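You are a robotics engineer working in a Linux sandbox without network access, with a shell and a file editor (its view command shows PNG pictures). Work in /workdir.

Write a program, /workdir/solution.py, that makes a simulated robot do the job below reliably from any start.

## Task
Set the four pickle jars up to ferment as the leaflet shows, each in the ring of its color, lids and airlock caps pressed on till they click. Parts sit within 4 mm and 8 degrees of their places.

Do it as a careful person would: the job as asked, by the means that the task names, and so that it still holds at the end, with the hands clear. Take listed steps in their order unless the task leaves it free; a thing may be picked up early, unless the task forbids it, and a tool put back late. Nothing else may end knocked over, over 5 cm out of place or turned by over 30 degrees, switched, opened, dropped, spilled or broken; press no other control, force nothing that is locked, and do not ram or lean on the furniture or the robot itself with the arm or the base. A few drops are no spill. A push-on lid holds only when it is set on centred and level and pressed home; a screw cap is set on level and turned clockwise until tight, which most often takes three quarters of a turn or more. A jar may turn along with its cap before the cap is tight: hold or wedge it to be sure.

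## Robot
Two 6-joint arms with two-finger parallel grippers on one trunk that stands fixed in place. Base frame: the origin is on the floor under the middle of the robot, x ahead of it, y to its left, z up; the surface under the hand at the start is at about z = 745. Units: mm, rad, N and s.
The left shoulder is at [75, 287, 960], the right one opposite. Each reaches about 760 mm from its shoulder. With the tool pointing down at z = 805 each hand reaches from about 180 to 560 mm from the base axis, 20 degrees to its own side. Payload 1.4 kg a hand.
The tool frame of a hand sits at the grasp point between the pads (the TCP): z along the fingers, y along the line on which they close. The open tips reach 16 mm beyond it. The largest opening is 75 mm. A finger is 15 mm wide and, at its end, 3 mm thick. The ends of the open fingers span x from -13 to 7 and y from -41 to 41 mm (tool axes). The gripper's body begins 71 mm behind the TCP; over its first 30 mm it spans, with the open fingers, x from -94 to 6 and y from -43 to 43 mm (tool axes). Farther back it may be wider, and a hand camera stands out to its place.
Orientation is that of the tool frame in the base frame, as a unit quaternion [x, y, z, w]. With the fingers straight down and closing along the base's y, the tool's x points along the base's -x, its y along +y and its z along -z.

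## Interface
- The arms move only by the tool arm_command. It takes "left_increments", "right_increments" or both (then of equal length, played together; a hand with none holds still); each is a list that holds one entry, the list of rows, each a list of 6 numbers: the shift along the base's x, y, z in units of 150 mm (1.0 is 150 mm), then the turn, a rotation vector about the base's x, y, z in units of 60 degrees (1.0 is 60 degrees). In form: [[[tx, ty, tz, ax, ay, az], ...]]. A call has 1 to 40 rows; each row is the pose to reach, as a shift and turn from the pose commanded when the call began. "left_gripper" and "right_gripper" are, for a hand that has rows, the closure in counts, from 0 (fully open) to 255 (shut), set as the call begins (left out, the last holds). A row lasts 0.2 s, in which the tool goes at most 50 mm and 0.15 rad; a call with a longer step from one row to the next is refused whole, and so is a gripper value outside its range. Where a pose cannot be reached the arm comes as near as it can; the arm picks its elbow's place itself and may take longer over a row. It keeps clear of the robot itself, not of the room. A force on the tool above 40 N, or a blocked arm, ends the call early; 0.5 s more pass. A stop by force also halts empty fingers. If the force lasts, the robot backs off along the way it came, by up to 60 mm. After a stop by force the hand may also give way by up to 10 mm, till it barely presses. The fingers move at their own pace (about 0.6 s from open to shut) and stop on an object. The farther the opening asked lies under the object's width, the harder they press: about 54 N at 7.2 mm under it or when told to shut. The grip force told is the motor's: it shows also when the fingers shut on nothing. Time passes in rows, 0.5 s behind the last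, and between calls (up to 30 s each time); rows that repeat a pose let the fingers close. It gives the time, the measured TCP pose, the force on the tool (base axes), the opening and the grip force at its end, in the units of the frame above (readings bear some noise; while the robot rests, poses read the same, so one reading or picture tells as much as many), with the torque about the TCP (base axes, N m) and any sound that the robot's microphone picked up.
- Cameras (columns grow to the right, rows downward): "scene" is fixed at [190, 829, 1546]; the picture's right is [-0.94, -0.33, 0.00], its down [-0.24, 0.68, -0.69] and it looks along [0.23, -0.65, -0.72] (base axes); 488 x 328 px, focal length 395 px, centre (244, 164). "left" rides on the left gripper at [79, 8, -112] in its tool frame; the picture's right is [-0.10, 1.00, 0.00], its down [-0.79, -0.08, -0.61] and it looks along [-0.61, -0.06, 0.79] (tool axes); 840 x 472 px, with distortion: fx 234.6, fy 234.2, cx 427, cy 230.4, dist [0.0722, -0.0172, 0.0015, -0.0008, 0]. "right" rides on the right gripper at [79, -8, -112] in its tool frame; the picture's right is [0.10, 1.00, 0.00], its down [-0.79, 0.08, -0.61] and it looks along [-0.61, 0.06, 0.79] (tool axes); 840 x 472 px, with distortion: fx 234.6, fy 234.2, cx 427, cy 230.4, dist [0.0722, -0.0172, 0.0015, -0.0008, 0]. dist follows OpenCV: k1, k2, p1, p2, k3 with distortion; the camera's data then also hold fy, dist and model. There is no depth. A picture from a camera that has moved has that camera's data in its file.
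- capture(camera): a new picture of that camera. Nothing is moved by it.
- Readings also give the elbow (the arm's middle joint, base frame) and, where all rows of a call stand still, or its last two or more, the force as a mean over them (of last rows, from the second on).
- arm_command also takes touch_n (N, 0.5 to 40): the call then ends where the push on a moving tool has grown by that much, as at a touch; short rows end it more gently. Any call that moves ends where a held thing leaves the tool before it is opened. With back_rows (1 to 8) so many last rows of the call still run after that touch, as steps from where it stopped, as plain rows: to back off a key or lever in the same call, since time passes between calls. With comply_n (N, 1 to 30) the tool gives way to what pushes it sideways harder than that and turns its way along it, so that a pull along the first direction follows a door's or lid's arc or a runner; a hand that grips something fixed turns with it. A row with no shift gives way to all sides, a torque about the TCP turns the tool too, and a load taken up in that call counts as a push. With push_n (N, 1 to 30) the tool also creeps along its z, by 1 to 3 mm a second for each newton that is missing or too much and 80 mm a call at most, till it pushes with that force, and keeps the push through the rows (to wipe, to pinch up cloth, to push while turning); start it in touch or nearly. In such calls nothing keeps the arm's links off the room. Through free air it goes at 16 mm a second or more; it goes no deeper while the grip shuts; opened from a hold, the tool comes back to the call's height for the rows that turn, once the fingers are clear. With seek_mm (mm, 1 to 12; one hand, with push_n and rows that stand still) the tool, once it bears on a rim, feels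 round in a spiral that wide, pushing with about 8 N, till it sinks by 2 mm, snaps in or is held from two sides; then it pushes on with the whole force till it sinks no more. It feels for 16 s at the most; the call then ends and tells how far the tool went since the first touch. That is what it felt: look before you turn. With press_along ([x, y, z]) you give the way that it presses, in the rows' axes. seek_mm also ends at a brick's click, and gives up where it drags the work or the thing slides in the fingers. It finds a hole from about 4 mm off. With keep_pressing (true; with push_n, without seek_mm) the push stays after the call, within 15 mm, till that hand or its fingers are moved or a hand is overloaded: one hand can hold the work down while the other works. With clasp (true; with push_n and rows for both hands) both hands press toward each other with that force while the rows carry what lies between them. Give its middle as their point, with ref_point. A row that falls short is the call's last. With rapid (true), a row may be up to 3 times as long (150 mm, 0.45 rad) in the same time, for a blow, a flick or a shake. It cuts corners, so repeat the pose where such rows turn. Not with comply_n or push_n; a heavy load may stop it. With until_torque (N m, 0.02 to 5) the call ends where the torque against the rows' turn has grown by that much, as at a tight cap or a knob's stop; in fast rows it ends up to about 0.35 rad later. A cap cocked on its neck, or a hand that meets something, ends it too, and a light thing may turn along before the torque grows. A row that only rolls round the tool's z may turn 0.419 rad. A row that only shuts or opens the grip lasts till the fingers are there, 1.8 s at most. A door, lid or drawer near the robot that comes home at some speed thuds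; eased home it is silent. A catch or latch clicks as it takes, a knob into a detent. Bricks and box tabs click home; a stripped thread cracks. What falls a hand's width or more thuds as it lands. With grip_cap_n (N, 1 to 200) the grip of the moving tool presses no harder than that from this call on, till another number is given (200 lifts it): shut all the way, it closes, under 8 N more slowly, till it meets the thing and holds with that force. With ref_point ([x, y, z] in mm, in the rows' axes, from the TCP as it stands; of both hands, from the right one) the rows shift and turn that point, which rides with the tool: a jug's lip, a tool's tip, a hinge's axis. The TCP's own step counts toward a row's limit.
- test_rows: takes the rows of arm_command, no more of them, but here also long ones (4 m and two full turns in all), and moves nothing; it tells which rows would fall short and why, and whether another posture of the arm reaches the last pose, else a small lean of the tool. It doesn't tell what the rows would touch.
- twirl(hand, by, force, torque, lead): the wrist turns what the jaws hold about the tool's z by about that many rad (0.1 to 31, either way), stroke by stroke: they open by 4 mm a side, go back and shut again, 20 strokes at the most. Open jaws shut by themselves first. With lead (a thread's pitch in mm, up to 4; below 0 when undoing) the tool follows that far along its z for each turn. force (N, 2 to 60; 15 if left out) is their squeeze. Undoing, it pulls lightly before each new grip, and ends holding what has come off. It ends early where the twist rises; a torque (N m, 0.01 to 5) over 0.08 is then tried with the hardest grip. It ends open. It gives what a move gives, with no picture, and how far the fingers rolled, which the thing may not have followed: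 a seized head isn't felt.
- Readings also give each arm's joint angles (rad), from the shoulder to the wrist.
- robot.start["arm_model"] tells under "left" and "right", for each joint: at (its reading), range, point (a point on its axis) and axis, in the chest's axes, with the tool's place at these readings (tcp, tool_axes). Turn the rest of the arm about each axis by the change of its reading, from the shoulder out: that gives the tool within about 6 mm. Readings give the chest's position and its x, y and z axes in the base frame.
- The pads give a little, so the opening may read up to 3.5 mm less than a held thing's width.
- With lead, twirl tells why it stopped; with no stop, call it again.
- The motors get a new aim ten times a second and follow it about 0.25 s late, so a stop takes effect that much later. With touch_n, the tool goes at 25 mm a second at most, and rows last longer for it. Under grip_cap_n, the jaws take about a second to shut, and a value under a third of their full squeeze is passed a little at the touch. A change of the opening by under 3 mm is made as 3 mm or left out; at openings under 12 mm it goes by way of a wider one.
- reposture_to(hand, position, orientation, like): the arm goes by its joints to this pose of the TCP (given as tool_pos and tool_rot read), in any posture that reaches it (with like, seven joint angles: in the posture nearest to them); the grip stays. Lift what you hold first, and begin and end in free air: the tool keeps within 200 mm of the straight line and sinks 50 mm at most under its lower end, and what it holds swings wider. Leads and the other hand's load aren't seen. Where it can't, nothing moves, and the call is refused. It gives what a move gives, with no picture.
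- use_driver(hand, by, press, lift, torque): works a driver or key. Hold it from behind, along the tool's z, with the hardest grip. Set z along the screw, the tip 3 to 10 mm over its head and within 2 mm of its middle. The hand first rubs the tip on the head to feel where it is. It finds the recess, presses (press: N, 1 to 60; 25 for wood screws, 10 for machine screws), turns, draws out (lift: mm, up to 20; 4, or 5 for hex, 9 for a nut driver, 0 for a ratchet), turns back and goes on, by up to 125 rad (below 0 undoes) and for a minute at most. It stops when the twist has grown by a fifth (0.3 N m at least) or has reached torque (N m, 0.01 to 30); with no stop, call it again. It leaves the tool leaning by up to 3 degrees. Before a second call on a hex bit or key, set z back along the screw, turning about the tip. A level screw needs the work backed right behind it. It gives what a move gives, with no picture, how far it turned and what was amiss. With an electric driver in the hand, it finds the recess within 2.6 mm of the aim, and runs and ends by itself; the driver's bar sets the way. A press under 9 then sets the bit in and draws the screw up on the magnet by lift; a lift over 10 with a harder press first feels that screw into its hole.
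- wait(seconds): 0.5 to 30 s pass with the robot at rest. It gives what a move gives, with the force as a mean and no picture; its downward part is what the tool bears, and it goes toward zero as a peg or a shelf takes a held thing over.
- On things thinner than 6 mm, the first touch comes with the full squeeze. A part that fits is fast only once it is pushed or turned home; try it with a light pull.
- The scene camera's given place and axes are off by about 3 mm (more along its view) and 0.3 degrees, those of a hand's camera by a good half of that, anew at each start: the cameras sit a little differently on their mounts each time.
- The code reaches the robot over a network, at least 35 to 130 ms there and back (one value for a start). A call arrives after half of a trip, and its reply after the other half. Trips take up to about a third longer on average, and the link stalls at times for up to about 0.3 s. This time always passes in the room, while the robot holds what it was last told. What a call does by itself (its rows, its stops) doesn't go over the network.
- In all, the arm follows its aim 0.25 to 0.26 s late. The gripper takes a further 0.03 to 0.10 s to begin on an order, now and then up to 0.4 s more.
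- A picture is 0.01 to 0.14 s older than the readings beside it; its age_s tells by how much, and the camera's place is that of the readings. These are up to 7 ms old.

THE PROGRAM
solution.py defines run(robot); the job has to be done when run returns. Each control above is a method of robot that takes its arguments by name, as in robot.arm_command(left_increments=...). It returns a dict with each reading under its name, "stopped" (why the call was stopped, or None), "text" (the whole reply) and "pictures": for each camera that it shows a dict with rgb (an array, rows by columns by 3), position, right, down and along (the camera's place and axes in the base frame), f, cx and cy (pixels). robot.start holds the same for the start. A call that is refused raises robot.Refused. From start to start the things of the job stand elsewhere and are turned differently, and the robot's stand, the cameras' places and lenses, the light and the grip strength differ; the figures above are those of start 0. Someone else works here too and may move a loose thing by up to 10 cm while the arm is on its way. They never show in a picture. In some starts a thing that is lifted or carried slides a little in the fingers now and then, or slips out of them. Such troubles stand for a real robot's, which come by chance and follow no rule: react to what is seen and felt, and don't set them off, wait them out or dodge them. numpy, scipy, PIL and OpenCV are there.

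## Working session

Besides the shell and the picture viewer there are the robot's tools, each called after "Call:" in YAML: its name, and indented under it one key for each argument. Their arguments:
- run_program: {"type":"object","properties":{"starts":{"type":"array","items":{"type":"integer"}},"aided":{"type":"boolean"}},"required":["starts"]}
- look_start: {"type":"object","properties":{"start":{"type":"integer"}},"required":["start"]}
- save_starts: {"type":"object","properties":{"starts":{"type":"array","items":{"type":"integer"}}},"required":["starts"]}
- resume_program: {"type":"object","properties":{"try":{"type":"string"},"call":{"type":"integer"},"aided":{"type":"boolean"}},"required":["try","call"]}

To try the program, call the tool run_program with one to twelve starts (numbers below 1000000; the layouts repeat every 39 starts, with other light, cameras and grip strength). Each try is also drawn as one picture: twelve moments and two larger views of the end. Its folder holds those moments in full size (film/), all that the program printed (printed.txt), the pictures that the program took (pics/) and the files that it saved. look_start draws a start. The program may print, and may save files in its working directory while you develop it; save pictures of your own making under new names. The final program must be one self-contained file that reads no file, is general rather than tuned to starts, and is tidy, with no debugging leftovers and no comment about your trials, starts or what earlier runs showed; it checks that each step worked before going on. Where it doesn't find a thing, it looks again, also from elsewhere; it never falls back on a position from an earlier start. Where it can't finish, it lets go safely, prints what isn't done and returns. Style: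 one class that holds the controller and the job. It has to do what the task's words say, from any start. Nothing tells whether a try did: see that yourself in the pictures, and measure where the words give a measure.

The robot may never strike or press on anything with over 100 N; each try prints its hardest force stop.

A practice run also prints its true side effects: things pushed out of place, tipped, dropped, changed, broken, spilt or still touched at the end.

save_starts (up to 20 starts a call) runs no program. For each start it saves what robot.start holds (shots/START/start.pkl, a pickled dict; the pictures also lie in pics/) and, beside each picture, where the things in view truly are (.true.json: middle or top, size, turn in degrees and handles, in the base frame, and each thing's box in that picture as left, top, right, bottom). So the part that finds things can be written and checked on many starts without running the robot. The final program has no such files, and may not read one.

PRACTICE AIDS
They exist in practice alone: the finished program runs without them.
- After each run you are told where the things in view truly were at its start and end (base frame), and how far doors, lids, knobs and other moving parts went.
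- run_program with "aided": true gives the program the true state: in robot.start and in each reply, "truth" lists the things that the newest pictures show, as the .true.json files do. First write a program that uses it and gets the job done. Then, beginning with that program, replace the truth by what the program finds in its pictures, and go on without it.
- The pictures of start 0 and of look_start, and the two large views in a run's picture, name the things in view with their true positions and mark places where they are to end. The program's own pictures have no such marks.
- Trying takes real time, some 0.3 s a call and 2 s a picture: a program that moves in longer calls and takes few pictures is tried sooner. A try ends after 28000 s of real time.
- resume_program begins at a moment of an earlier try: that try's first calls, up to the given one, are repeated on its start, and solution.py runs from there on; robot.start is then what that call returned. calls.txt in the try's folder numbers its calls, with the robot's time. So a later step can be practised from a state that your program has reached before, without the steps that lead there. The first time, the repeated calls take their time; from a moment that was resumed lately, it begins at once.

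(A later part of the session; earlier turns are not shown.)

```bash
cd /workdir; cat src/70_control* src/75_look*
```

```text
# ------------------------------------------------------------------------ controller and job

FRICTION = np.array([0.009, 0.011, 0.015, 0.016, 0.015, 0.013])
FRICTION_BY_LOAD = np.array([0, 0.002, 0, 0, 0, 0])
STIFFNESS = np.array([80.0, 80.0, 80.0, 10.0, 10.0, 10.0])
RUN_UP = np.array([0.01, 0.012, 0.012, 0.02, 0.025, 0.025])
BASES = {"weight": 0, "lid": 0, "airlock": 2, "cap": 3}
SEATS = {"jar": 15, "weight": 67, "lid": 88, "airlock": 8, "cap": 51}
GAPS = {"jar": 28, "weight": 40, "lid": 18, "airlock": 25, "cap": 17}
PUSHES = {"jar": [4], "weight": [], "lid": [8, 17, 23, 29, 35], "airlock": [8, 18], "cap": [7, 16, 22, 28, 34]}
CLICKING = ("lid", "cap")
KIT = [("lid", "white black", 4), ("cap", "red", 4), ("weight", "mint", 4),
       *(("jar", colour, 1) for colour in RING_PLACES), ("airlock", "grey white", 4)]
# Poses of the left tool for looking over the table: x, y, z, and heading, pitch and bank in degrees.
LOOKOUTS = np.array([(480, 120, 940, -85, 20, 0), (510, 250, 960, -80, -10, 25), (510, 520, 980, -75, -5, 20),
                     (430, 520, 940, -50, 40, 0), (220, 550, 950, 5, 30, 5), (220, 310, 1000, 5, 20, -5),
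                     (420, 270, 940, -10, 45, 0), (220, 110, 950, 15, 30, 0), (510, 80, 980, 80, -10, -30),
                     (490, 260, 950, 100, 5, -5), (470, 430, 940, 95, 15, 0)])
WEIGHTS = {"jar": 2.0, "weight": 0.4, "lid": 0.15, "airlock": 0.1, "cap": 0.05}
BODY = obstacle([box((-80, 165), (-450, 450), (830, 892)), drum(30, 890, 1700)]
                + [drum(62, 890, 1000, at=arm_base(hand)[:2]) for hand in SIDE])
TABLE_TOP = obstacle([box((150, 1100), (-900, 900), (TABLE - 100, TABLE))])


class Setback(Exception):
    """A step did not work out."""


class Fermenter:
    """Drives the two arms, keeps track of the kit and puts it together."""

    def __init__(self, robot):
        self.robot = robot
        self.reading = robot.start
        self.sounds = []
        self.arms = [Record(hand=hand, error=ERROR_MEAN, balance=np.ones(3), trim=np.zeros(6), adrift=False,
                            part=None, grip=None) for hand in SIDE]
        for arm in self.arms:
            arm.aim = self.angles(arm)
        self.things, self.grounds, self.fixtures = [], [TABLE_TOP], [BODY]
        self.caddy, self.boards, self.area, self.stacks = None, [], None, {colour: [] for colour in RING_PLACES}
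        self.random, self.setbacks = np.random.default_rng(0), 0

    # ---- readings

    def other(self, arm):
        return self.arms[arm is self.arms[0]]

    def angles(self, arm):
        """The motor readings, made finer with the tool's reading."""
        q = np.delete(self.reading[arm.hand + "_joint angles"], 2)
        miss = self.reading[arm.hand + "_tool_pos"] - forward(arm.hand, q)[0]
        slope = jacobian(arm.hand, q)[:3]
        return q + slope.T @ np.linalg.solve(slope @ slope.T + 2500 * np.eye(3), miss)

    def opening(self, arm):
        return self.reading[arm.hand + "_grip_width"]

    def tool(self, arm):
        q = self.angles(arm)
        return true_pose(arm.hand, arm.error, q, arm.aim - q)

    def obstacles(self, arm):
        """All that an arm has to keep off, except for the table and the boards."""
        other = self.other(arm)
        return ([thing for thing in self.things if thing is not arm.part] + self.fixtures
                + arm_obstacles(other, self.angles(other), self.opening(other)))

    def holder(self):
        return next((arm for arm in self.arms if arm.part), None)

    def capture(self, arm):
        picture = self.robot.capture(camera=arm.hand)["pictures"][arm.hand]
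        axes = np.array([picture["right"], picture["down"], picture["along"]]).T
        q = self.angles(arm)
        view = Record(hand=arm.hand, q=q, lag=arm.aim - q, rgb=picture["rgb"], dist=np.array(picture["dist"]),
                      told=(np.array(picture["position"]), Rotation.from_matrix(axes).as_matrix()),
                      focal=np.array([picture["f"], picture["fy"]]), centre=np.array([picture["cx"], picture["cy"]]),
                      size=np.array(picture["rgb"].shape[1::-1]), smooth=smoothed(picture["rgb"], arm.balance),
                      arms=[(each, self.angles(each), self.opening(each)) for each in self.arms])
        view.position, view.rotation = camera_pose(view, arm.error)
        mask_hands(view)
        return view

    # ---- moving

    def send(self, arm, aims, opening=None, **options):
        """Runs an arm's command through these motor angles."""
        rows = [arm.aim]
        for aim in np.clip(aims, Q_MIN + 0.02, Q_MAX - 0.02):
            count = 1
            while strides(arm.hand, np.linspace(rows[-1], aim, count + 1)).max() > 48:
                count += 1
            rows += list(np.linspace(rows[-1], aim, count + 1)[1:])
        if opening is not None:
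            options[arm.hand + "_gripper"] = round(255 * (1 - np.clip(opening / WIDEST, 0, 1)))
        for first in range(1, len(rows), 40):
            p, r = forward(arm.hand, np.array(rows[first - 1:first + 40]))
            options[arm.hand + "_increments"] = [
                np.hstack([(p[1:] - p[0]) / 150, rotvec(r[1:] @ r[0].T) / (np.pi / 3)]).tolist()]
            self.reading = self.robot.arm_command(**options)
            arm.aim = rows[first:first + 40][-1]
            self.sounds.append(self.reading.get("heard") or "")
            trouble = self.reading["stopped"] or next((key for key in self.reading if "out of reach" in key), None)
            for each in self.arms if trouble else []:
                each.aim, each.adrift = self.angles(each), True
            trouble = self.follow_loads() or trouble
            if trouble:
                raise Setback(trouble)

    def follow_loads(self):
        """Moves held parts along with their hands, and tells if one has left the fingers."""
        for arm in self.arms:
            part = arm.part
            if part and self.opening(arm) < 3:
                arm.part = None
                self.forget(part)
                return f"the {part.kind} has slipped out of the {arm.hand} hand"
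            if part:
                p, r = self.tool(arm)
                part.r = r @ arm.grip.r.T
                part.p = p - part.r @ arm.grip.p
        return None

    def note_grip(self, arm, part, grip):
        """Records how a hand holds a part, from where both are now."""
        p, r = self.tool(arm)
        arm.part, arm.grip = part, Record(**{**vars(grip), "p": part.r.T @ (p - part.p), "r": part.r.T @ r})

    def regain(self, arm):
        """Gives the arm a known command again after a call that was cut short, if it is free enough."""
        q = self.angles(arm)
        p, r = forward(arm.hand, q)
        with contextlib.suppress(self.robot.Refused):
            self.reading = self.robot.reposture_to(hand=arm.hand, position=p.tolist(), like=np.insert(q, 2, 0).tolist(),
                                                   orientation=Rotation.from_matrix(r).as_quat().tolist())
            arm.aim, arm.adrift = q, False

    def friction(self, arm, q):
        return FRICTION + FRICTION_BY_LOAD * np.abs(gravity_torque(arm.hand, q))

    def give(self, arm, q, force):
        """How far the command has to lead the joints for the tool to exert this force."""
        return jacobian(arm.hand, q)[:3].T @ force / 1000 / STIFFNESS

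    def bearing(self, arm, q):
        return self.give(arm, q, UP * WEIGHTS[arm.part.kind]) if arm.part else 0.0

    def drive(self, arm, path, stride=40, opening=None):
        """Follows a path of motor angles, easing in and out, with the command ahead of the friction."""
        q, way = resample(arm.hand, path, 2)
        time = np.linspace(0, 1, 4 + int(1.25 * way[-1] / stride))
        q = q[np.rint((0.5 * time + 0.5 * time**2 * (3 - 2 * time)) * (len(q) - 1)).astype(int)]
        lead = self.friction(arm, q[1:]) * np.tanh(np.diff(q, axis=0) / 0.002)
        self.send(arm, q[1:] + lead + self.bearing(arm, q[-1]), opening)

    def travel(self, arm, goal, opening=None):
        """Goes through free air to these motor angles; the other arm makes way if it has to."""
        load, other = load_of(arm.part, arm.grip) if arm.part else NO_LOAD, self.other(arm)
        width = max(opening or 0, self.opening(arm))
        if not joint_room(goal) > 0:
            raise Setback("out of reach")
        if not other.part and goal is not REST and clearance(
                arm, goal[None], width, arm_obstacles(other, self.angles(other), WIDEST), load)[0] < 22:
            self.travel(other, REST)
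        path = route(arm, self.angles(arm), goal, width, self.obstacles(arm) + self.grounds, load)
        if path is None and not other.part and goal is not REST:
            self.travel(other, REST)
            path = route(arm, self.angles(arm), goal, width, self.obstacles(arm) + self.grounds, load)
        if path is None:
            raise Setback(f"the {arm.hand} arm has no free way")
        self.drive(arm, path, 30 if arm.part else 42, opening)
        if arm.adrift and goal is REST:
            self.regain(arm)

    def glide(self, arm, pose, top, stop):
        """Comes down toward a tool pose from top to stop (mm) along its way in.

        Every joint takes the same run-up each time, so that its friction repeats and the arm's
        trim can make up for it.
        """
        change = np.subtract(*angles_at(arm, pose, [0, top]))
        sense = np.where(np.abs(change) > 0.008, np.sign(change), [1, -1, 1, 1, 1, 1])
        left = np.linspace(1, 0, 5 + int((top - stop) / 7))**1.4
        q = angles_at(arm, pose, stop + (top - stop) * left)
        if not np.isfinite(q).all():
            raise Setback("out of reach")
        run_up = sense * np.maximum(RUN_UP - np.abs(change), 0) * np.clip(3 * left - 2, 0, 1)[:, None]
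        friction, steady = self.friction(arm, q[-1]), self.bearing(arm, q[-1])
        here = self.angles(arm)
        rise = resample(arm.hand, [here, q[0] - run_up[0]], 14)[0]
        rise = rise[1:] + friction * np.tanh((rise[-1] - here) / 0.004) + steady
        self.send(arm, [*rise, rise[-1], *(q - run_up + sense * friction + steady + arm.trim)])
        return self.shortfall(arm, q[-1])

    def shortfall(self, arm, q):
        return q - motor_angles(arm.hand, arm.error, *self.tool(arm))

    def rise(self, arm, height, way=UP):
        """Goes straight up, or as far up as the arm reaches."""
        p, r = self.tool(arm)
        q = angles_at(arm, Record(p=p, r=r, way=way), np.linspace(0, height, 9)[1:])
        self.drive(arm, [self.angles(arm), self.angles(arm), *q[joint_room(q) > 0.03]], 14)

    def let_go(self, arm, opening, way=UP):
        arm.part = None
        self.send(arm, [self.angles(arm)] * 2, opening)
        if self.opening(arm) < opening - 4:
            self.send(arm, [arm.aim], opening)
        self.rise(arm, 60, way)

    # ---- looking

    def look_round(self):
        """Pictures of the table by the free hands, from above all that may stand there."""
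        lift = max([0] + [part.p[2] + part.shape.height - 860 for stack in self.stacks.values() for part in stack])
        fixtures, views = self.fixtures, []
        self.fixtures = fixtures + [obstacle([box((150, 900), (-900, 900), (700, 880 + lift))])]
        try:
            for arm in sorted(self.arms, key=lambda arm: -self.tool(arm)[0][2]):
                self.travel(arm, REST, None if arm.part else WIDEST)
            for arm in (arm for arm in self.arms if not arm.part):
                lookouts = LOOKOUTS + min(self.setbacks, 2) * self.random.normal(0, [8, 12, 0, 4, 0, 0], LOOKOUTS.shape)
                for lookout in lookouts * [1, SIDE[arm.hand], 1, SIDE[arm.hand], 1, SIDE[arm.hand]]:
                    q = inverse(arm.hand, lookout[:3] + lift * UP, tool_down(*np.radians(lookout[3:])))
                    if joint_room(q) > 0.04 and clearance(arm, q[None], WIDEST, self.obstacles(arm))[0] > 10:
                        self.travel(arm, q)
                        views.append(self.capture(arm))
                self.travel(arm, REST)
        finally:
            self.fixtures = fixtures
        return views

    def learn_room(self, views):
        """Calibrates arms and cameras, and finds the table with the caddy, the boards and the leaflet."""
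        calibration = calibrate(views)
        if len(calibration.points) < 60 or calibration.miss > 0.6:
            raise Setback("the pictures do not fit together")
        for arm in self.arms:
            own = [view for view in views if view.hand == arm.hand]
            arm.error, arm.balance = calibration.errors[arm.hand], arm.balance * white_balance(own)
        for view in views:
            view.smooth = smoothed(view.rgb, self.arms[view.hand == "right"].balance)
            mask_hands(view)
        caddy, wood = find_caddy(views), tint_maps(views, TABLE)["table"]
        if not caddy:
            raise Setback("the caddy is not to be seen")
        top = find_table(wood)
        self.caddy, self.boards = caddy, find_boards(views, top)
        anchor([caddy] + self.boards, views, None, calibration)
        leaflet, covered = find_leaflet(wood, top & (ground_heights([caddy] + self.boards) == TABLE))
        self.things, self.area = [caddy], top & ~covered
        self.find_missing(views)
        anchor(self.things + self.boards, views, self.heights(), calibration)
        self.grounds = [TABLE_TOP] + [obstacle([PLANK], board.p, board.r) for board in self.boards]
        self.fixtures = [BODY, leaflet] + [obstacle(SOCKETS, board.p, board.r)
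                                           for board in self.boards if board.kind == "rack"]

    def heights(self):
        return ground_heights(self.boards + [thing for thing in self.things if thing.seated])

    def find_missing(self, views):
        wanted = [(kind, tint, count - sum(thing.kind == kind and thing.tint == tint for thing in self.things))
                  for kind, tint, count in KIT]
        self.things += find_parts([each for each in wanted if each[2] > 0], views, self.area, self.heights(),
                                  self.things + self.boards)

    def review(self, views):
        """Brings the caddy, the stacks and the loose parts up to date with new pictures."""
        old, share = Record(**vars(self.caddy)), refit(self.caddy, views, self.things, (1.5, 0.5, 0.01))
        found = find_caddy(views)
        if found and support(all_marks(found, views, 1, []))[0] > share + 0.08:
            move_to(self.caddy, found)
        for colour, stack in self.stacks.items():
            for part in stack:
                part.p[:2] = (self.caddy.p + self.caddy.r @ old.r.T @ (part.p - old.p))[:2]
            while stack and not self.sits_well(stack[-1], colour, nearest_views(views, middle(stack[-1]), 9)):
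                self.forget(stack.pop())
        if self.holder():
            return
        for part in [thing for thing in self.things if not thing.seated]:
            near, old = nearest_views(views, middle(part), 9), Record(**vars(part))
            rate(settle(part, near, self.things, [(1.5, 1, 0.04)]), near, self.things)
            if part.score < 0.8 * old.score or apart(part, old)[0] > 3:
                self.forget(part)
        for kind in PARTS:
            for goal in self.goals(kind):
                self.look_at_place(goal, nearest_views(views, middle(goal), 9))
        self.find_missing(views)

    def look_at_place(self, goal, views):
        """Finds a part that has come to lie in or on an open place."""
        kind, tint, count = next(each for each in KIT if each[0] == goal.kind and each[1] in (
            goal.colour if goal.kind == "jar" else each[1],))
        if sum(thing.kind == kind and thing.tint == tint for thing in self.things) < count:
            part = thing_at(kind, goal.p, tint=tint)
            refit(part, views, self.things, (2, 2, 0.06))
            if rate(part, views, [self.caddy]).match > 0.3 and support(all_marks(part, views, 1, self.things))[0] > 0.46:
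                self.things.append(part)
                if kind in ("jar", "weight") and in_place(part, goal):
                    self.seat(part, goal)

    def forget(self, part):
        self.things = [thing for thing in self.things if thing is not part]

    def sits_well(self, part, colour, views):
        """Whether the views show the top part of a stack in its place; what has clicked stays."""
        goal = self.goal(part.kind, colour)
        share = refit(part, views, self.things, (1.5, 1.5, 0.03))
        if share > 0.42 and in_place(part, goal):
            part.p, part.r = np.r_[middle(part)[:2], goal.p[2]], np.eye(3)
        elif part.kind in CLICKING:
            move_to(part, goal)
        else:
            return False
        return True

    def watch(self, arm, place):
        """Has the other hand's camera look at a part's place from the side."""
        observer, target = self.other(arm), place.goal.p + UP * (GAPS[place.goal.kind] - 12)
        q, eyes = viewpoints(observer, target, (200, 240, 290, 350))
        sight, beside = eyes - target, unit((place.p + place.r @ CAMERA - target)[:2])
        cost = (3 * (unit(sight[:, :2]) @ beside)**2 + norm(sight) / 120 + 4 * (unit(sight)[:, 2] - 0.4)**2
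                + posture_cost(q) / 2 + 0.4 * (np.abs(q - self.angles(observer)).max(1) > 0.05))
        still = [thing for thing in self.things if thing is not arm.part]
        obstacles = still + self.fixtures + self.grounds + [
            each for angles in angles_at(arm, place, [0, 35, 70]) for each in arm_obstacles(arm, angles, WIDEST)]
        solids = np.concatenate([placed(loft_solids(hand_lofts(arm.hand, arm.grip.width), 2), place.p + UP * 20, place.r)]
                                + [placed(thing.shape.solids, thing.p, thing.r) for thing in still
                                   if norm((thing.p - target)[:2]) > 30 and thing.kind != "caddy"])
        best, points = None, target + rim_points(place.goal.kind) * [1, 1, 0.5]
        for k in np.argsort(cost)[:300]:
            if best is not None and cost[k] > cost[best]:
                break
            if clearance(observer, q[k:k + 1], WIDEST, obstacles, limit=30.0)[0] > 29:
                cost[k] += 4 * blocked(eyes[k], points, solids).mean()
                best = k if best is None or cost[k] < cost[best] else best
        if best is not None and np.abs(q[best] - self.angles(observer)).max() > 0.05:
            self.travel(observer, q[best], WIDEST)

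    def sight_part(self, arm, part):
        """Looks at a part that a hand is about to take, and at the things round it."""
        giver, old = self.holder(), Record(**vars(part))
        views = [self.capture(each) for each in (arm, giver) if each]
        spread = (2, 2, 0.05) if giver else (2, 0.4, 0.015)
        share = refit(part, views, self.things, spread)
        adjust([part], [spread_of(part, *spread)], views, self.things, None if giver else [old])
        if giver:
            self.note_grip(giver, part, giver.grip)
        elif share < 0.43 or apart(part, old)[0] > 3.5 or is_gone(part, views[0], self.things):
            move_to(part, old)
            self.doubt(part)
        for thing in self.things:
            if not (giver or thing.seated or thing is part) and norm(thing.p - part.p) < 200 and is_gone(
                    thing, views[0], self.things):
                self.doubt(thing)
        return apart(part, old)

    def doubt(self, thing):
        """Calls for a new look round, unless one has already found the thing unmoved."""
        thing.doubts += 1
        if thing.doubts < 2:
            raise Setback(f"the {thing.kind} does not show where it was")

    def sight_load(self, arm, goal):
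        """Measures the held part and what it is to sit on with both cameras, and renews the goal."""
        part, base, views = arm.part, goal.base, [self.capture(each) for each in (arm, self.other(arm))]
        level = thing_at(base.kind, base.p)
        register(views[1], base, self.things)
        spreads = (1.5, 1.5, 0.02 if part.kind in SMALL else 0.035), (1.5, 0.5, 0.008)
        shares = [refit(thing, views, self.things, spread) for thing, spread in zip((part, base), spreads)]
        if shares[1] < 0.4 or norm(base.p - level.p) > 6:
            base.p = level.p
            self.doubt(base)
        adjust([part, base], [spread_of(thing, *spread) for thing, spread in zip((part, base), spreads)],
               views, self.things, [part, level])
        seat = self.goal(part.kind, goal.colour)
        if base.kind in PARTS:
            base.p, base.r = np.r_[seat.p[:2], base.p[2]], np.eye(3)
        move_to(goal, seat)
        self.note_grip(arm, part, arm.grip)
        if shares[0] < 0.4:
            self.doubt(part)
```

```bash
cd /workdir; cat src/80_job* src/85_act* src/99_run*; cat dev2.py
```

```text
    # ---- planning

    def loose(self, kind):
        return [thing for thing in self.things if thing.kind == kind and not thing.seated]

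    def goals(self, kind):
        """The open places for a kind of part, those farthest from the arm that fetches them first."""
        goals = [self.goal(kind, colour) for colour, stack in self.stacks.items() if len(stack) == PARTS.index(kind)]
        side = "left" if sum(part.p[1] - self.caddy.p[1] for part in self.loose(kind)) > 0 else "right"
        return sorted(goals, key=lambda goal: -norm(goal.p - arm_base(side)))

    def goal(self, kind, colour):
        """A part as it is to sit on a stack, and the thing that it sits on."""
        base = self.caddy if kind == "jar" else self.stacks[colour][BASES[kind]]
        at = RING_PLACES[colour] if kind == "jar" else (0, 0)
        return thing_at(kind, base.p + base.r @ [*at, SEATS[kind]], colour=colour, base=base)

    def suits(self, part, goal):
        return part.kind == goal.kind and (part.kind != "jar" or part.tint == goal.colour)

    def picking(self, arm, part, grip, brush):
        """The stance for taking a part; with brush, the hand may touch other loose parts."""
        near = [thing for thing in self.things if thing is not part and (thing.seated or not brush)]
        return stance(arm, part, grip, grip.wide, self.grounds, near + self.fixtures)

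    def plan(self, goal, brush):
        """How to get a part to a goal: the pick (None for a held part), the hand-over if any, and the place."""
        holder = self.holder()
        parts = [part for part in ([holder.part] if holder else self.loose(goal.kind)) if self.suits(part, goal)]
        still = [thing for thing in self.things if not (holder and thing is holder.part)] + self.fixtures
        if not parts:
            return None
        place = holder and placing(holder, goal, holder.grip, self.grounds, still, -1.0)
        if place:
            return Record(pick=None, meeting=None, place=place)
        places = self.ranked(placing(arm, goal, grip, self.grounds, still)
                             for arm in self.arms if arm is not holder for grip in grips(goal.kind))
        best = None
        for place in [] if holder else places:
            if best and place.cost + 0.3 > best.cost:
                break
            for pick in self.ranked(self.picking(place.arm, part, place.grip, brush) for part in parts)[:1]:
                if not best or pick.cost + place.cost < best.cost:
                    best = Record(pick=pick, meeting=None, place=place, cost=pick.cost + place.cost)
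        if best:
            return best
        picks = [Record(arm=holder, grip=holder.grip, cost=0)] if holder else self.ranked(
            self.picking(arm, part, grip, brush) for arm in self.arms for part in parts for grip in grips(goal.kind))
        pairs = [(pick, place) for pick in picks[:30] for place in places if pick.arm is not place.arm]
        for pick, place in sorted(pairs, key=lambda pair: pair[0].cost + pair[0].grip.cost / 4 + pair[1].cost)[:400]:
            poses = meeting(pick, place, still + self.grounds)
            if poses:
                return Record(pick=None if holder else pick, meeting=poses, place=place)
        return None

    def ranked(self, stances):
        """The stances that there are, the cheapest first; after setbacks, chance varies the choice."""
        stances = [each for each in stances if each]
        for each in stances:
            each.cost += self.random.uniform(0, 0.6 * self.setbacks)
        return sorted(stances, key=lambda each: each.cost)

    # ---- handling

    def fetch(self, arm, part, grip, pose):
        """Takes a part from where it lies, or from the other hand unless it has shifted in there."""
        giver = self.holder()
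        ahead = (rim_points(part.kind) @ part.r.T + part.p - pose.p - 16 * pose.r[:, 2]) @ pose.way
        clear = np.clip(ahead.max() + 10, 30 if giver else 0, 50)
        self.travel(arm, angles_at(arm, pose, clear + 22), grip.wide)
        arm.trim = np.zeros(6)
        for _ in range(3):
            arm.trim = arm.trim + self.glide(arm, pose, clear + 22, clear)
            change = self.sight_part(arm, part)
            pose = gripping(part, grip, pose)
            if giver and (change > [5, 0.14]).any():
                self.rise(arm, 40, pose.way)
                return
            if change[0] < 1.5 and not giver:
                break
        self.glide(arm, pose, clear + 22, 0)
        for _ in range(3):
            if (self.tool(arm)[0] - pose.p) @ pose.way > 1.5:
                self.send(arm, [arm.aim + self.shortfall(arm, angles_at(arm, pose, 0))])
        self.send(arm, [arm.aim], 0)
        if abs(self.opening(arm) - grip.width + 1) > 3.5:
            self.let_go(arm, grip.wide, pose.way)
            raise Setback(f"the fingers have missed the {part.kind}")
        self.note_grip(arm, part, grip)
        part.doubts = 0
        if giver:
            self.let_go(giver, giver.grip.wide, -self.tool(giver)[1][:, 2])
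        else:
            self.rise(arm, 55, pose.way)

    def hand_over(self, giver, grip, poses):
        taker = self.other(giver)
        self.travel(giver, angles_at(giver, poses[0], 0))
        self.fetch(taker, giver.part, grip, gripping(giver.part, grip, poses[1]))

    def deliver(self, arm, place):
        """Lines the held part up over its place and sets it in, unless it has shifted in the hand."""
        part, goal, gap, pose = arm.part, place.goal, GAPS[arm.part.kind] - place.drop, place
        self.travel(arm, angles_at(arm, place, gap + 22))
        self.watch(arm, place)
        arm.trim = np.zeros(6)
        for attempt in range(9):
            arm.trim = arm.trim + (0.7 if attempt else 1) * self.glide(arm, pose, gap + 22, gap)
            self.sight_load(arm, goal)
            pose = gripping(thing_at(part.kind, goal.p + place.drop * UP), arm.grip, pose)
            if norm(pose.p - place.p) > 6 or norm(rotvec(pose.r @ place.r.T)) > 0.12:
                return
            if norm((part.p - goal.p)[:2]) < 1 + 0.25 * attempt and part.r[2, 2] > 0.999:
                self.glide(arm, pose, gap + 22, 0 if place.drop else -5)
                if self.press(arm, goal, place.drop):
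                    self.seat(part, goal)
                    self.let_go(arm, arm.grip.loose)
                    if not self.sits_well(part, goal.colour, [self.capture(each) for each in self.arms]):
                        raise Setback(f"the {part.kind} does not show in its place")
                    self.setbacks = 0
                    return
                self.rise(arm, gap + 10)
        raise Setback(f"the {part.kind} does not go into its place")

    def press(self, arm, goal, drop):
        """Pushes the held part down in ever harder strokes; tells whether it is home."""
        part = arm.part
        self.sounds = self.sounds[-1:]
        for force in [] if drop else PUSHES[part.kind]:
            if "snap" in "".join(self.sounds) or (force > 15 and part.p[2] > goal.p[2] + 6):
                break
            q = self.angles(arm)
            lead = self.give(arm, q, -force * UP)
            peak = q + lead + self.friction(arm, q) * np.tanh(lead / 0.02)
            self.send(arm, [*np.linspace(arm.aim, peak, 4)[1:], peak, peak, *np.linspace(peak, arm.aim, 3)[1:]])
        return "snap" in "".join(self.sounds) if part.kind in CLICKING else part.p[2] < goal.p[2] + drop + 3.5

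    def seat(self, part, goal):
        move_to(part, goal)
        part.seated, part.doubts = True, 0
        self.stacks[goal.colour].append(part)

    def put_down(self, arm):
        """Sets the held part down on a free piece of the table."""
        part, still = arm.part, self.obstacles(arm)
        spots = GRID[ndimage.binary_erosion(self.area & (self.heights() == TABLE), iterations=14)][::7]
        spots = spots[np.min([distance(np.insert(spots, 2, TABLE + 20, 1), thing) for thing in still], 0) > 60]
        for tilt in (0, np.pi / 2, -np.pi / 2, np.pi):
            for spot in spots[np.argsort(norm(spots - arm_base(arm.hand)[:2] - [330, 0]))[:150:10]]:
                r = turn(2, np.arctan2(*(spot - arm_base(arm.hand)[:2])[::-1])) @ turn(1, tilt)
                lying = thing_at(part.kind, [*spot, TABLE - (rim_points(part.kind) @ r[2]).min()], r)
                pose = stance(arm, lying, arm.grip, arm.grip.loose, self.grounds, still, 0.0)
                if pose:
                    self.travel(arm, angles_at(arm, pose, 30))
                    arm.trim = np.zeros(6)
                    self.glide(arm, pose, 30, -3)
                    self.let_go(arm, arm.grip.loose, pose.way)
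                    return
        raise Setback(f"there is no room to put the {part.kind} down")

    # ---- the job

    def step(self, kind):
        """Takes one part of a kind a stage further: into a hand, into the other hand or into its place."""
        holder = self.holder()
        plans = (self.plan(goal, brush) for brush in (False, True) for goal in self.goals(kind))
        plan = next((plan for plan in plans if plan), None)
        if holder and (not plan or self.setbacks % 3 == 2):
            self.put_down(holder)
            raise Setback(f"the {kind} has to be taken anew")
        if not plan:
            raise Setback(f"no {kind} is to be seen within reach")
        if plan.pick:
            self.fetch(plan.pick.arm, plan.pick.part, plan.pick.grip, plan.pick)
        elif plan.meeting:
            self.hand_over(holder, plan.place.grip, plan.meeting)
        else:
            self.deliver(holder, plan.place)

    def withdraw(self):
        """Gets the hands clear of whatever they were doing."""
        if all(arm.part for arm in self.arms):
            self.let_go(self.arms[0], self.arms[0].grip.wide, -self.tool(self.arms[0])[1][:, 2])
        for arm in self.arms:
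            if self.tool(arm)[0][2] < 950 and self.caddy:
                self.rise(arm, 70)

    def survey(self):
        self.withdraw()
        views = self.look_round()
        self.review(views) if self.caddy else self.learn_room(views)

    def run(self):
        informed = False
        for _ in range(160):
            try:
                if not informed:
                    self.survey()
                    informed = True
                done = min(map(len, self.stacks.values()))
                if done == len(PARTS):
                    break
                self.step(PARTS[done])
            except (Setback, self.robot.Refused) as trouble:
                print("Setback:", trouble)
                informed, self.setbacks = False, self.setbacks + 1
                if self.setbacks > 7:
                    break
        self.finish()

    def finish(self):
        """Lets go of what is still held, moves both hands clear and says what is not done."""
        for action in [self.withdraw] + [functools.partial(self.park, arm) for arm in self.arms]:
            try:
                action()
            except (Setback, self.robot.Refused) as trouble:
                print("Setback:", trouble)
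        for colour, stack in self.stacks.items():
            if len(stack) < len(PARTS):
                print(f"Not done in the {colour} ring:", ", ".join(PARTS[len(stack):]))

    def park(self, arm):
        if arm.part:
            self.put_down(arm)
        self.travel(arm, REST)



def run(robot):
    Fermenter(robot).run()
# dev harness: logs + snapshots round the real program
import core,pickle,time,sys,os,traceback,copy
from core import *
np.set_printoptions(precision=1,suppress=True,linewidth=200)
lean=lambda g:np.degrees(np.arctan2(np.sign(g.r[:,2]@-np.cross(g.r[:,1],UP)*-1)*np.hypot(*g.r[:2,2]),-g.r[2,2]))
class R:
    def __init__(s,r,n=0): s.r=r;s.n=n;s.start=r.start;s.Refused=r.Refused;s.truth=None
    def __getattr__(s,k):
        f=getattr(s.r,k)
        def g(**a):
            x=f(**a);s.n+=1
            if x.get('truth'): s.truth=x['truth']
            return x
        return g
LOG=open('log.txt','w',buffering=1)
def log(*a): print(*a,file=LOG)
class D(Fermenter):
    def send(s,arm,aims,opening=None,**k):
        try: super().send(arm,aims,opening,**k)
        finally:
            ex={k:v for k,v in s.reading.items() if not k.startswith(('left','right','chest')) and k not in('text','truth','pictures','time_s','stops so far') and not k.startswith('stopped in') and v}
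            if ex: log('    EXTRA',s.robot.n,ex)
            if s.pressing: log('      push z%+.1f F'%(arm.part.p[2]-s.pressing.p[2] if arm.part else 0),np.array(s.reading[arm.hand+'_ft_force']),'xy',(arm.part.p-s.pressing.p)[:2] if arm.part else 0,'tilt %.1f'%np.degrees(np.arccos(arm.part.r[2,2])) if arm.part else '')
    pressing=None;last=()
    def capture(s,arm):
        v=super().capture(arm);v.n=s.robot.n;s.last=(list(s.last)+[v])[-2:];return v
    def dump(s,name,**k):
        def sv(v): return {**{a:b for a,b in vars(v).items() if a not in('rgb','smooth','free','arms')},'png':cv2.imencode('.png',v.smooth,[16,1])[1],'free':cv2.imencode('.png',v.free)[1]}
        k['views']=[sv(v) for v in k['views']];k['truth']=s.robot.truth;pickle.dump(k,open(name+'.pkl','wb'))
    def learn_room(s,views):
        super().learn_room(views);s.dump(f'survey{s.robot.n}',views=views,things=s.things,boards=s.boards,area=s.area);s.listing()
    def review(s,views):
        old=copy.deepcopy(s.things);super().review(views);s.dump(f'survey{s.robot.n}',views=views,things=s.things,old=old,boards=s.boards,area=s.area);s.listing()
    def listing(s):
        log('WORLD',s.robot.n,'n',len(s.things)-1,'caddy',s.caddy.p,[len(x) for x in s.stacks.values()],' '.join(f"{t.kind[0]}({middle(t)[0]:.0f},{middle(t)[1]:.0f},{middle(t)[2]:.0f};{np.degrees(np.arccos(t.r[2,2])):.0f}|{t.match*100:.0f}/{t.support*100:.0f})" for t in s.things if not t.seated))
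    def snap(s): pickle.dump({**{k:v for k,v in vars(s).items() if k not in('robot','reading','last','survey')},'reading0':{k:v for k,v in s.reading.items() if k not in('pictures','truth','text')}},open(f'snap{s.robot.n}.pkl','wb'))
    def step(s,kind):
        s.snap()
        super().step(kind)
    def survey(s):
        s.snap()
        log(s.robot.n,'SURVEY',sys.exc_info()[1] or '');super().survey()
    def fetch(s,arm,part,grip,pose):
        log(s.robot.n,'TAKE' if s.holder() else 'FETCH',part.kind,arm.hand,middle(part),'tilt %.0f lean %.0f w%d h%.0f gap %.1f'%(np.degrees(np.arccos(min(1,part.r[2,2]))),lean(grip),grip.width,grip.p[2],getattr(pose,'gap',0)),'t=%.0f cpu=%.0f'%(s.reading['time_s'],time.process_time()))
        super().fetch(arm,part,grip,pose);log('    width',s.opening(arm),'grip',arm.grip.p-grip.p if arm.part else None)
    def deliver(s,arm,place):
        log(s.robot.n,'DELIVER',arm.part.kind,place.goal.colour,arm.hand,'lean %.0f drop %d gap %.1f'%(lean(arm.grip),place.drop,place.gap));super().deliver(arm,place)
    def glide(s,arm,pose,top,stop):
        e=super().glide(arm,pose,top,stop)
        if stop<=0: log('    down miss',s.tool(arm)[0]-pose.p,'F',np.array(s.reading[arm.hand+'_ft_force']),'trim',arm.trim*1000)
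        elif VERBOSE: log('    glide',s.tool(arm)[0]-pose.p-stop*pose.way,e*1000)
        return e
    def sight_part(s,arm,part):
        old=copy.deepcopy(s.things);o=Record(**vars(part));SH.clear()
        try: return super().sight_part(arm,part)
        finally: log('    sight',s.robot.n,middle(part)-middle(o),'%.1fdeg'%np.degrees(apart(part,o)[1]),SH);s.dump(f'sight{s.robot.n}',views=s.last[-2 if s.holder() else -1:],old=old,things=s.things,focus=[part])
    def sight_load(s,arm,goal):
        old=copy.deepcopy(s.things);part=arm.part;o=Record(**vars(part));g=goal.p;SH.clear()
        try: super().sight_load(arm,goal)
        finally: log('    load',s.robot.n,middle(part)-middle(o),'%.1fdeg'%np.degrees(apart(part,o)[1]),'goal',goal.p-g,'off',part.p-goal.p,'tilt %.1f'%np.degrees(np.arccos(part.r[2,2])),SH,s.err(part,goal.base));s.dump(f'sight{s.robot.n}',views=s.last,old=old,things=s.things,focus=[part,goal.base])
    def err(s,*things):
        if not s.robot.truth: return ''
        A=np.array([t['centre'] for t in s.robot.truth]);N=[t['name'] for t in s.robot.truth];E=[]
        for t in things:
            d=norm(A-middle(t))+1000*np.array([not n.endswith(t.kind) for n in N])
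            if d.min()>25: return '?'
            E.append(middle(t)-A[d.argmin()])
        return 'ERR '+str(E[0]-E[1])
    def sits_well(s,part,colour,views):
        SH.clear();g=s.goal(part.kind,colour);ok=super().sits_well(part,colour,views);log('    sits',s.robot.n,ok,SH,FIT[0]-middle(g),'%.1fdeg'%FIT[1])
        if len(views)==2: s.dump(f'sight{s.robot.n}',views=views,things=s.things,focus=[part])
        return ok
    def press(s,arm,goal,drop):
        s.pressing=goal
        try: ok=super().press(arm,goal,drop);log('    pressed',ok);return ok
        finally: s.pressing=None
    def put_down(s,arm): log(s.robot.n,'PUT DOWN');super().put_down(arm)
VERBOSE=0;SH=[];FIT=[0,0];_refit=core.refit
def refit(t,*a):
    r=_refit(t,*a);SH.append(int(r*100));FIT[:]=middle(t),np.degrees(np.arccos(min(t.r[2,2],1)));return r
core.refit=refit
def both(*a): print(*a);log('!!',*a)
core.print=both
def go(robot,snap=None,cls=D):
    f=cls(R(robot))
    if snap:
        run,n=snap;vars(f).update(pickle.load(open(f'/workdir/runs/{run}/snap{n}.pkl','rb')));f.robot.n=n
        sv=f.survey;first=[1]
        f.survey=lambda:(first.clear() if first else sv())
    try: f.run()
    except Exception: both(traceback.format_exc()[-900:])
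    both('END',[len(x) for x in f.stacks.values()],'calls',f.robot.n,'t %.0f cpu %.0f'%(f.reading['time_s'],time.process_time()))
```

```bash
cd /workdir; ls runs | tail -8; grep -v "push z" runs/024_start57/log.txt | cut -c1-330 | sed -n '1,400p' | awk '/FETCH weight/{f=1} f' | head -90
```

```text
021_start25
022_start25
023_start25
024_start43
024_start53
024_start57
024_start62
024_start72
135 FETCH weight left [346.6 406.5 768.6] tilt 0 lean 21 w16 h32 gap 14.0 t=269 cpu=50
    sight 138 [ 0.7 -0.   0. ] 0.5deg [66]
    down miss [-0.5 -0.3 -0.4] F [0.5 1.5 4.6] trim [ -0.1  -8.2   6.5 -11.4   3.1   1.1]
    width 14.7 grip [ 6.9 -2.7 -0.6]
141 DELIVER weight orange left lean 21 drop 0 gap 3.4
    load 146 [ 0.4 -0.7  0.4] 1.2deg goal [-0.2 -0.6  0.2] off [-0.8  0.7 35.5] tilt 1.6 [59, 67] ERR [-0.5  0.7  0.5]
    load 149 [-0.1 -0.3 -0.2] 0.6deg goal [0.1 0.1 0.2] off [-0.8 -0.8 37.4] tilt 0.2 [61, 65] ERR [0.1 0.3 0.4]
    down miss [-3.6  2.7 29.2] F [ 4.6 -1.4 18. ] trim [ -0.8 -16.1   6.9  -8.7  -0.5   4.3]
    pressed False
    load 154 [-0.6  0.   1.3] 0.7deg goal [-0.1 -0.2 -0. ] off [-2.6  1.6 29.6] tilt 1.9 [62, 67] ERR [-0.3  0.4  0.6]
    load 157 [ 0.7  0.  -0.4] 0.5deg goal [-0.   0.2  0.1] off [-1.5  0.9 30.8] tilt 1.5 [63, 66] ERR [-0.3  0.7  0.8]
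    load 160 [-0.9 -0.  -0.5] 0.8deg goal [-0.1 -0.1  0.1] off [-1.   0.3 31.3] tilt 1.1 [62, 67] ERR [0.1 0.1 1.3]
    down miss [ 0.4 -1.7  3.5] F [ 5.  -2.3  0.6] trim [  0.2 -52.7  -1.4  -0.6   2.6   4.2]
    pressed False
    load 165 [ 0.2  0.6 -0.3] 1.6deg goal [0.1 0.3 0. ] off [-1.1 -0.2 38.4] tilt 1.7 [61, 64] ERR [0.2 0.  0.4]
    down miss [ 0.9 -0.8 10.7] F [ 3.4 -1.2  3. ] trim [ -0.5 -53.8  -2.4  -1.3   2.8   3.4]
    pressed False
    load 170 [ 0.2 -0.6  0.4] 0.6deg goal [-0.1 -0.3  0. ] off [ 1.5 -0.6 44.2] tilt 0.6 [62, 66] ERR [0.5 0.5 0.2]
    down miss [ 1.5 -0.2  9. ] F [2.6 0.1 1.5] trim [ -1.2 -52.3   5.   -6.3  -0.5   2.7]
    pressed False
    load 175 [0.3 0.1 0.1] 0.2deg goal [0.1 0.2 0.1] off [ 1.1  0.1 42.9] tilt 0.2 [61, 67] ERR [ 0.2  0.1 -0.1]
    down miss [ 1.6 -0.8  6. ] F [ 2.7 -0.5  2.5] trim [  0.5 -52.1  12.3 -11.9   1.8   3.9]
    pressed False
    load 180 [0.  0.3 0.3] 0.5deg goal [0.1 0.1 0. ] off [-0.2 -0.1 40.3] tilt 0.5 [61, 66] ERR [-0.2 -0.2  0.3]
    down miss [ 1.4 -0.8  7.5] F [1.6 0.1 2.2] trim [ -0.2 -52.4  12.9 -12.3   2.    6.4]
    pressed False
!! Setback: the weight does not go into its place
182 SURVEY 
    sits 209 True [65] [-0.6  0.5 -0. ] 0.5deg
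    sits 209 True [68] [ 0.5 -0.7  1.2] 1.0deg
    sits 209 True [62] [-0.9 -0.8  0.4] 0.9deg
    sits 209 True [67] [-1.3 -0.1  1.4] 0.9deg
WORLD 209 n 19 caddy [461.9 121.4 744.8] [1, 1, 1, 1] l(473,-59,768;0|72/83) l(586,-97,768;0|69/81) l(559,-189,768;0|71/79) l(468,-189,768;0|70/80) c(346,-161,761;0|97/80) c(329,-81,761;0|97/78) c(403,-127,761;0|90/76) c(440,-339,756;16|87/65) w(530,291,769;0|87/66) w(408,304,1088;13|80/57) w(452,414,768;0|79/54) a(626,-347,775;
209 DELIVER weight orange left lean 23 drop 7 gap 5.1
    load 214 [ 0.2 -0.4 -0.7] 1.8deg goal [-0.2  0.3 -0. ] off [-0.4 -2.  36.8] tilt 1.4 [58, 65] ERR [-0.6 -0.2  0.7]
    load 217 [ 0.2 -0.3 -0.3] 0.9deg goal [-0.   0.2 -0. ] off [-0.6 -0.7 37.7] tilt 0.9 [61, 66] ERR [-0.4  0.4  0.7]
    down miss [-0.9 -0.3  0.9] F [0.8 0.5 2.6] trim [ -0.6 -15.2  13.4 -11.9   2.    2.6]
    pressed True
    sits 222 True [49] [-1.1  1.8  1.5] 1.3deg
222 FETCH weight left [530.3 291.4 768.5] tilt 0 lean 13 w16 h33 gap 14.0 t=427 cpu=59
    sight 225 [-0.3 -0.9 -0. ] 0.2deg [61]
    down miss [-0.5 -0.7  0.4] F [0.1 1.2 3.7] trim [-0.8 -9.5  5.2 -6.7  1.1 -1.1]
    width 14.9 grip [-0.3 -0.5  0. ]
228 DELIVER weight green left lean 13 drop 0 gap 3.6
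    load 233 [-0.2 -1.4  0.5] 1.7deg goal [-0.3 -0.3  0.1] off [-1.3 -0.9 35.8] tilt 1.4 [63, 64] ERR [ 0.6 -0.2  1.8]
    load 236 [-0.2  0.  -0.3] 1.1deg goal [-0.2 -0.1  0.2] off [-0.1 -1.4 38.3] tilt 0.8 [64, 64] ERR [0.8 0.8 1.3]
    load 239 [-0.7  0.1  0.4] 1.0deg goal [-0.3  0.3  0.1] off [ 0.3  1.1 40.5] tilt 0.8 [64, 65] ERR [ 0.3 -0.   2.5]
    down miss [ 0.  -0.5  1. ] F [3.4 0.5 5.9] trim [  0.3 -18.3  10.5  -9.2   2.7   2.1]
    pressed True
    sits 244 True [52] [-0.3 -0.5  1.4] 1.4deg
244 FETCH weight left [451.8 413.7 768.4] tilt 0 lean 13 w16 h33 gap 14.0 t=462 cpu=62
    sight 247 [ 0.4 -0.4  0. ] 0.3deg [65]
    down miss [-0.  -0.6  0.9] F [0.9 0.3 2.7] trim [ -0.3 -12.2   7.1  -8.5   4.2   3.8]
    width 14.9 grip [0.8 2.  0.7]
250 DELIVER weight yellow left lean 13 drop 0 gap 3.8
    load 256 [ 0.1 -1.7 -0.2] 1.3deg goal [0.4 0.5 0. ] off [-0.4 -2.7 37.9] tilt 0.9 [59, 61] ERR [ 0.5 -0.5  0.9]
    load 259 [ 0.6 -0.2  0.3] 0.5deg goal [ 0.2 -0.   0. ] off [-0.8  0.3 39.5] tilt 0.5 [64, 62] ERR [0.1 0.4 0.5]
    down miss [ 0.1 -0.3  0.1] F [ 4.2 -2.1  9.8] trim [-0.8 -5.8  0.1 -2.2 -0.3  0.8]
    pressed True
    sits 264 False [41] [-0.5  0.3 -0.6] 1.6deg
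!! Setback: the weight does not show in its place
264 SURVEY 
    sits 314 True [52] [ 0.3 -0.4  1.1] 1.2deg
    sits 314 True [45] [-0.2  1.4  1.3] 0.5deg
    sits 314 True [52] [-0.4 -0.3  0.8] 1.1deg
    sits 314 True [47] [-1.2 -0.2  1.2] 0.7deg
WORLD 314 n 19 caddy [461.9 121.9 745. ] [2, 2, 1, 2] l(473,-59,768;0|69/76) l(586,-96,768;0|71/74) l(559,-189,768;0|72/72) l(468,-189,768;0|70/71) c(403,-127,761;0|89/68) a(626,-347,775;2|71/60) a(515,-330,775;0|68/55) c(346,-161,761;1|93/69) c(329,-82,761;2|94/68) c(441,-339,756;17|88/58) a(350,-353,774;1|64/53) a(755,-17,758;
!! Setback: no weight is to be seen within reach
314 SURVEY 
    sits 362 True [55] [-0.1 -0.5  1.1] 0.6deg
    sits 362 True [45] [-0.3  1.3  1.3] 0.2deg
    sits 362 True [56] [-0.1 -0.1  0.1] 0.1deg
    sits 362 True [47] [-1.1 -0.6  1.2] 0.3deg
WORLD 362 n 19 caddy [462.  121.7 745.2] [2, 2, 1, 2] l(473,-59,768;0|68/78) l(586,-96,768;1|70/76) l(559,-189,768;1|74/73) l(469,-188,768;0|78/70) c(403,-127,762;1|89/70) a(626,-346,775;1|70/62) a(515,-330,775;0|69/57) c(346,-162,761;1|95/70) c(330,-82,761;1|95/70) c(440,-339,756;17|91/60) a(350,-353,774;0|66/54) a(756,-17,758;
!! Setback: no weight is to be seen within reach
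362 SURVEY 
    sits 410 True [52] [ 0.4 -0.8  0.4] 1.6deg
    sits 410 True [43] [-0.4  0.8  1.3] 0.3deg
    sits 410 True [52] [-0.5 -0.8  0.5] 1.0deg
    sits 410 True [45] [-1.2 -0.4  1. ] 0.9deg
WORLD 410 n 19 caddy [462.2 122.  744.9] [2, 2, 1, 2] l(473,-59,768;0|67/72) l(586,-96,769;1|73/72) l(559,-188,769;1|76/70) l(468,-188,768;2|79/70) c(404,-126,761;1|96/73) a(625,-346,775;1|67/60) a(515,-331,775;1|67/55) c(346,-162,761;1|94/73) c(329,-82,761;2|96/73) c(440,-339,756;16|97/68) a(350,-353,775;1|69/58) a(756,-17,758;
!! Setback: no weight is to be seen within reach
410 SURVEY 
    sits 454 True [52] [ 0.6 -0.9  0.3] 1.1deg
    sits 454 True [45] [-0.3  1.4  1.4] 0.8deg
    sits 454 True [58] [-0.9 -0.3  0.3] 1.2deg
    sits 454 True [46] [-1.2 -0.1  1. ] 0.6deg
WORLD 454 n 19 caddy [461.9 121.6 745. ] [2, 2, 1, 2] l(474,-60,768;0|60/69) l(586,-97,768;1|66/69) l(559,-188,769;1|74/68) l(469,-188,768;2|77/70) a(625,-347,776;2|68/58) a(515,-331,775;0|71/55) c(347,-161,761;1|94/74) c(330,-81,761;1|95/71) c(440,-339,756;16|96/64) a(350,-353,775;1|69/54) c(405,-126,761;2|89/66) a(391,-236,785
!! Setback: no weight is to be seen within reach
454 SURVEY 
```

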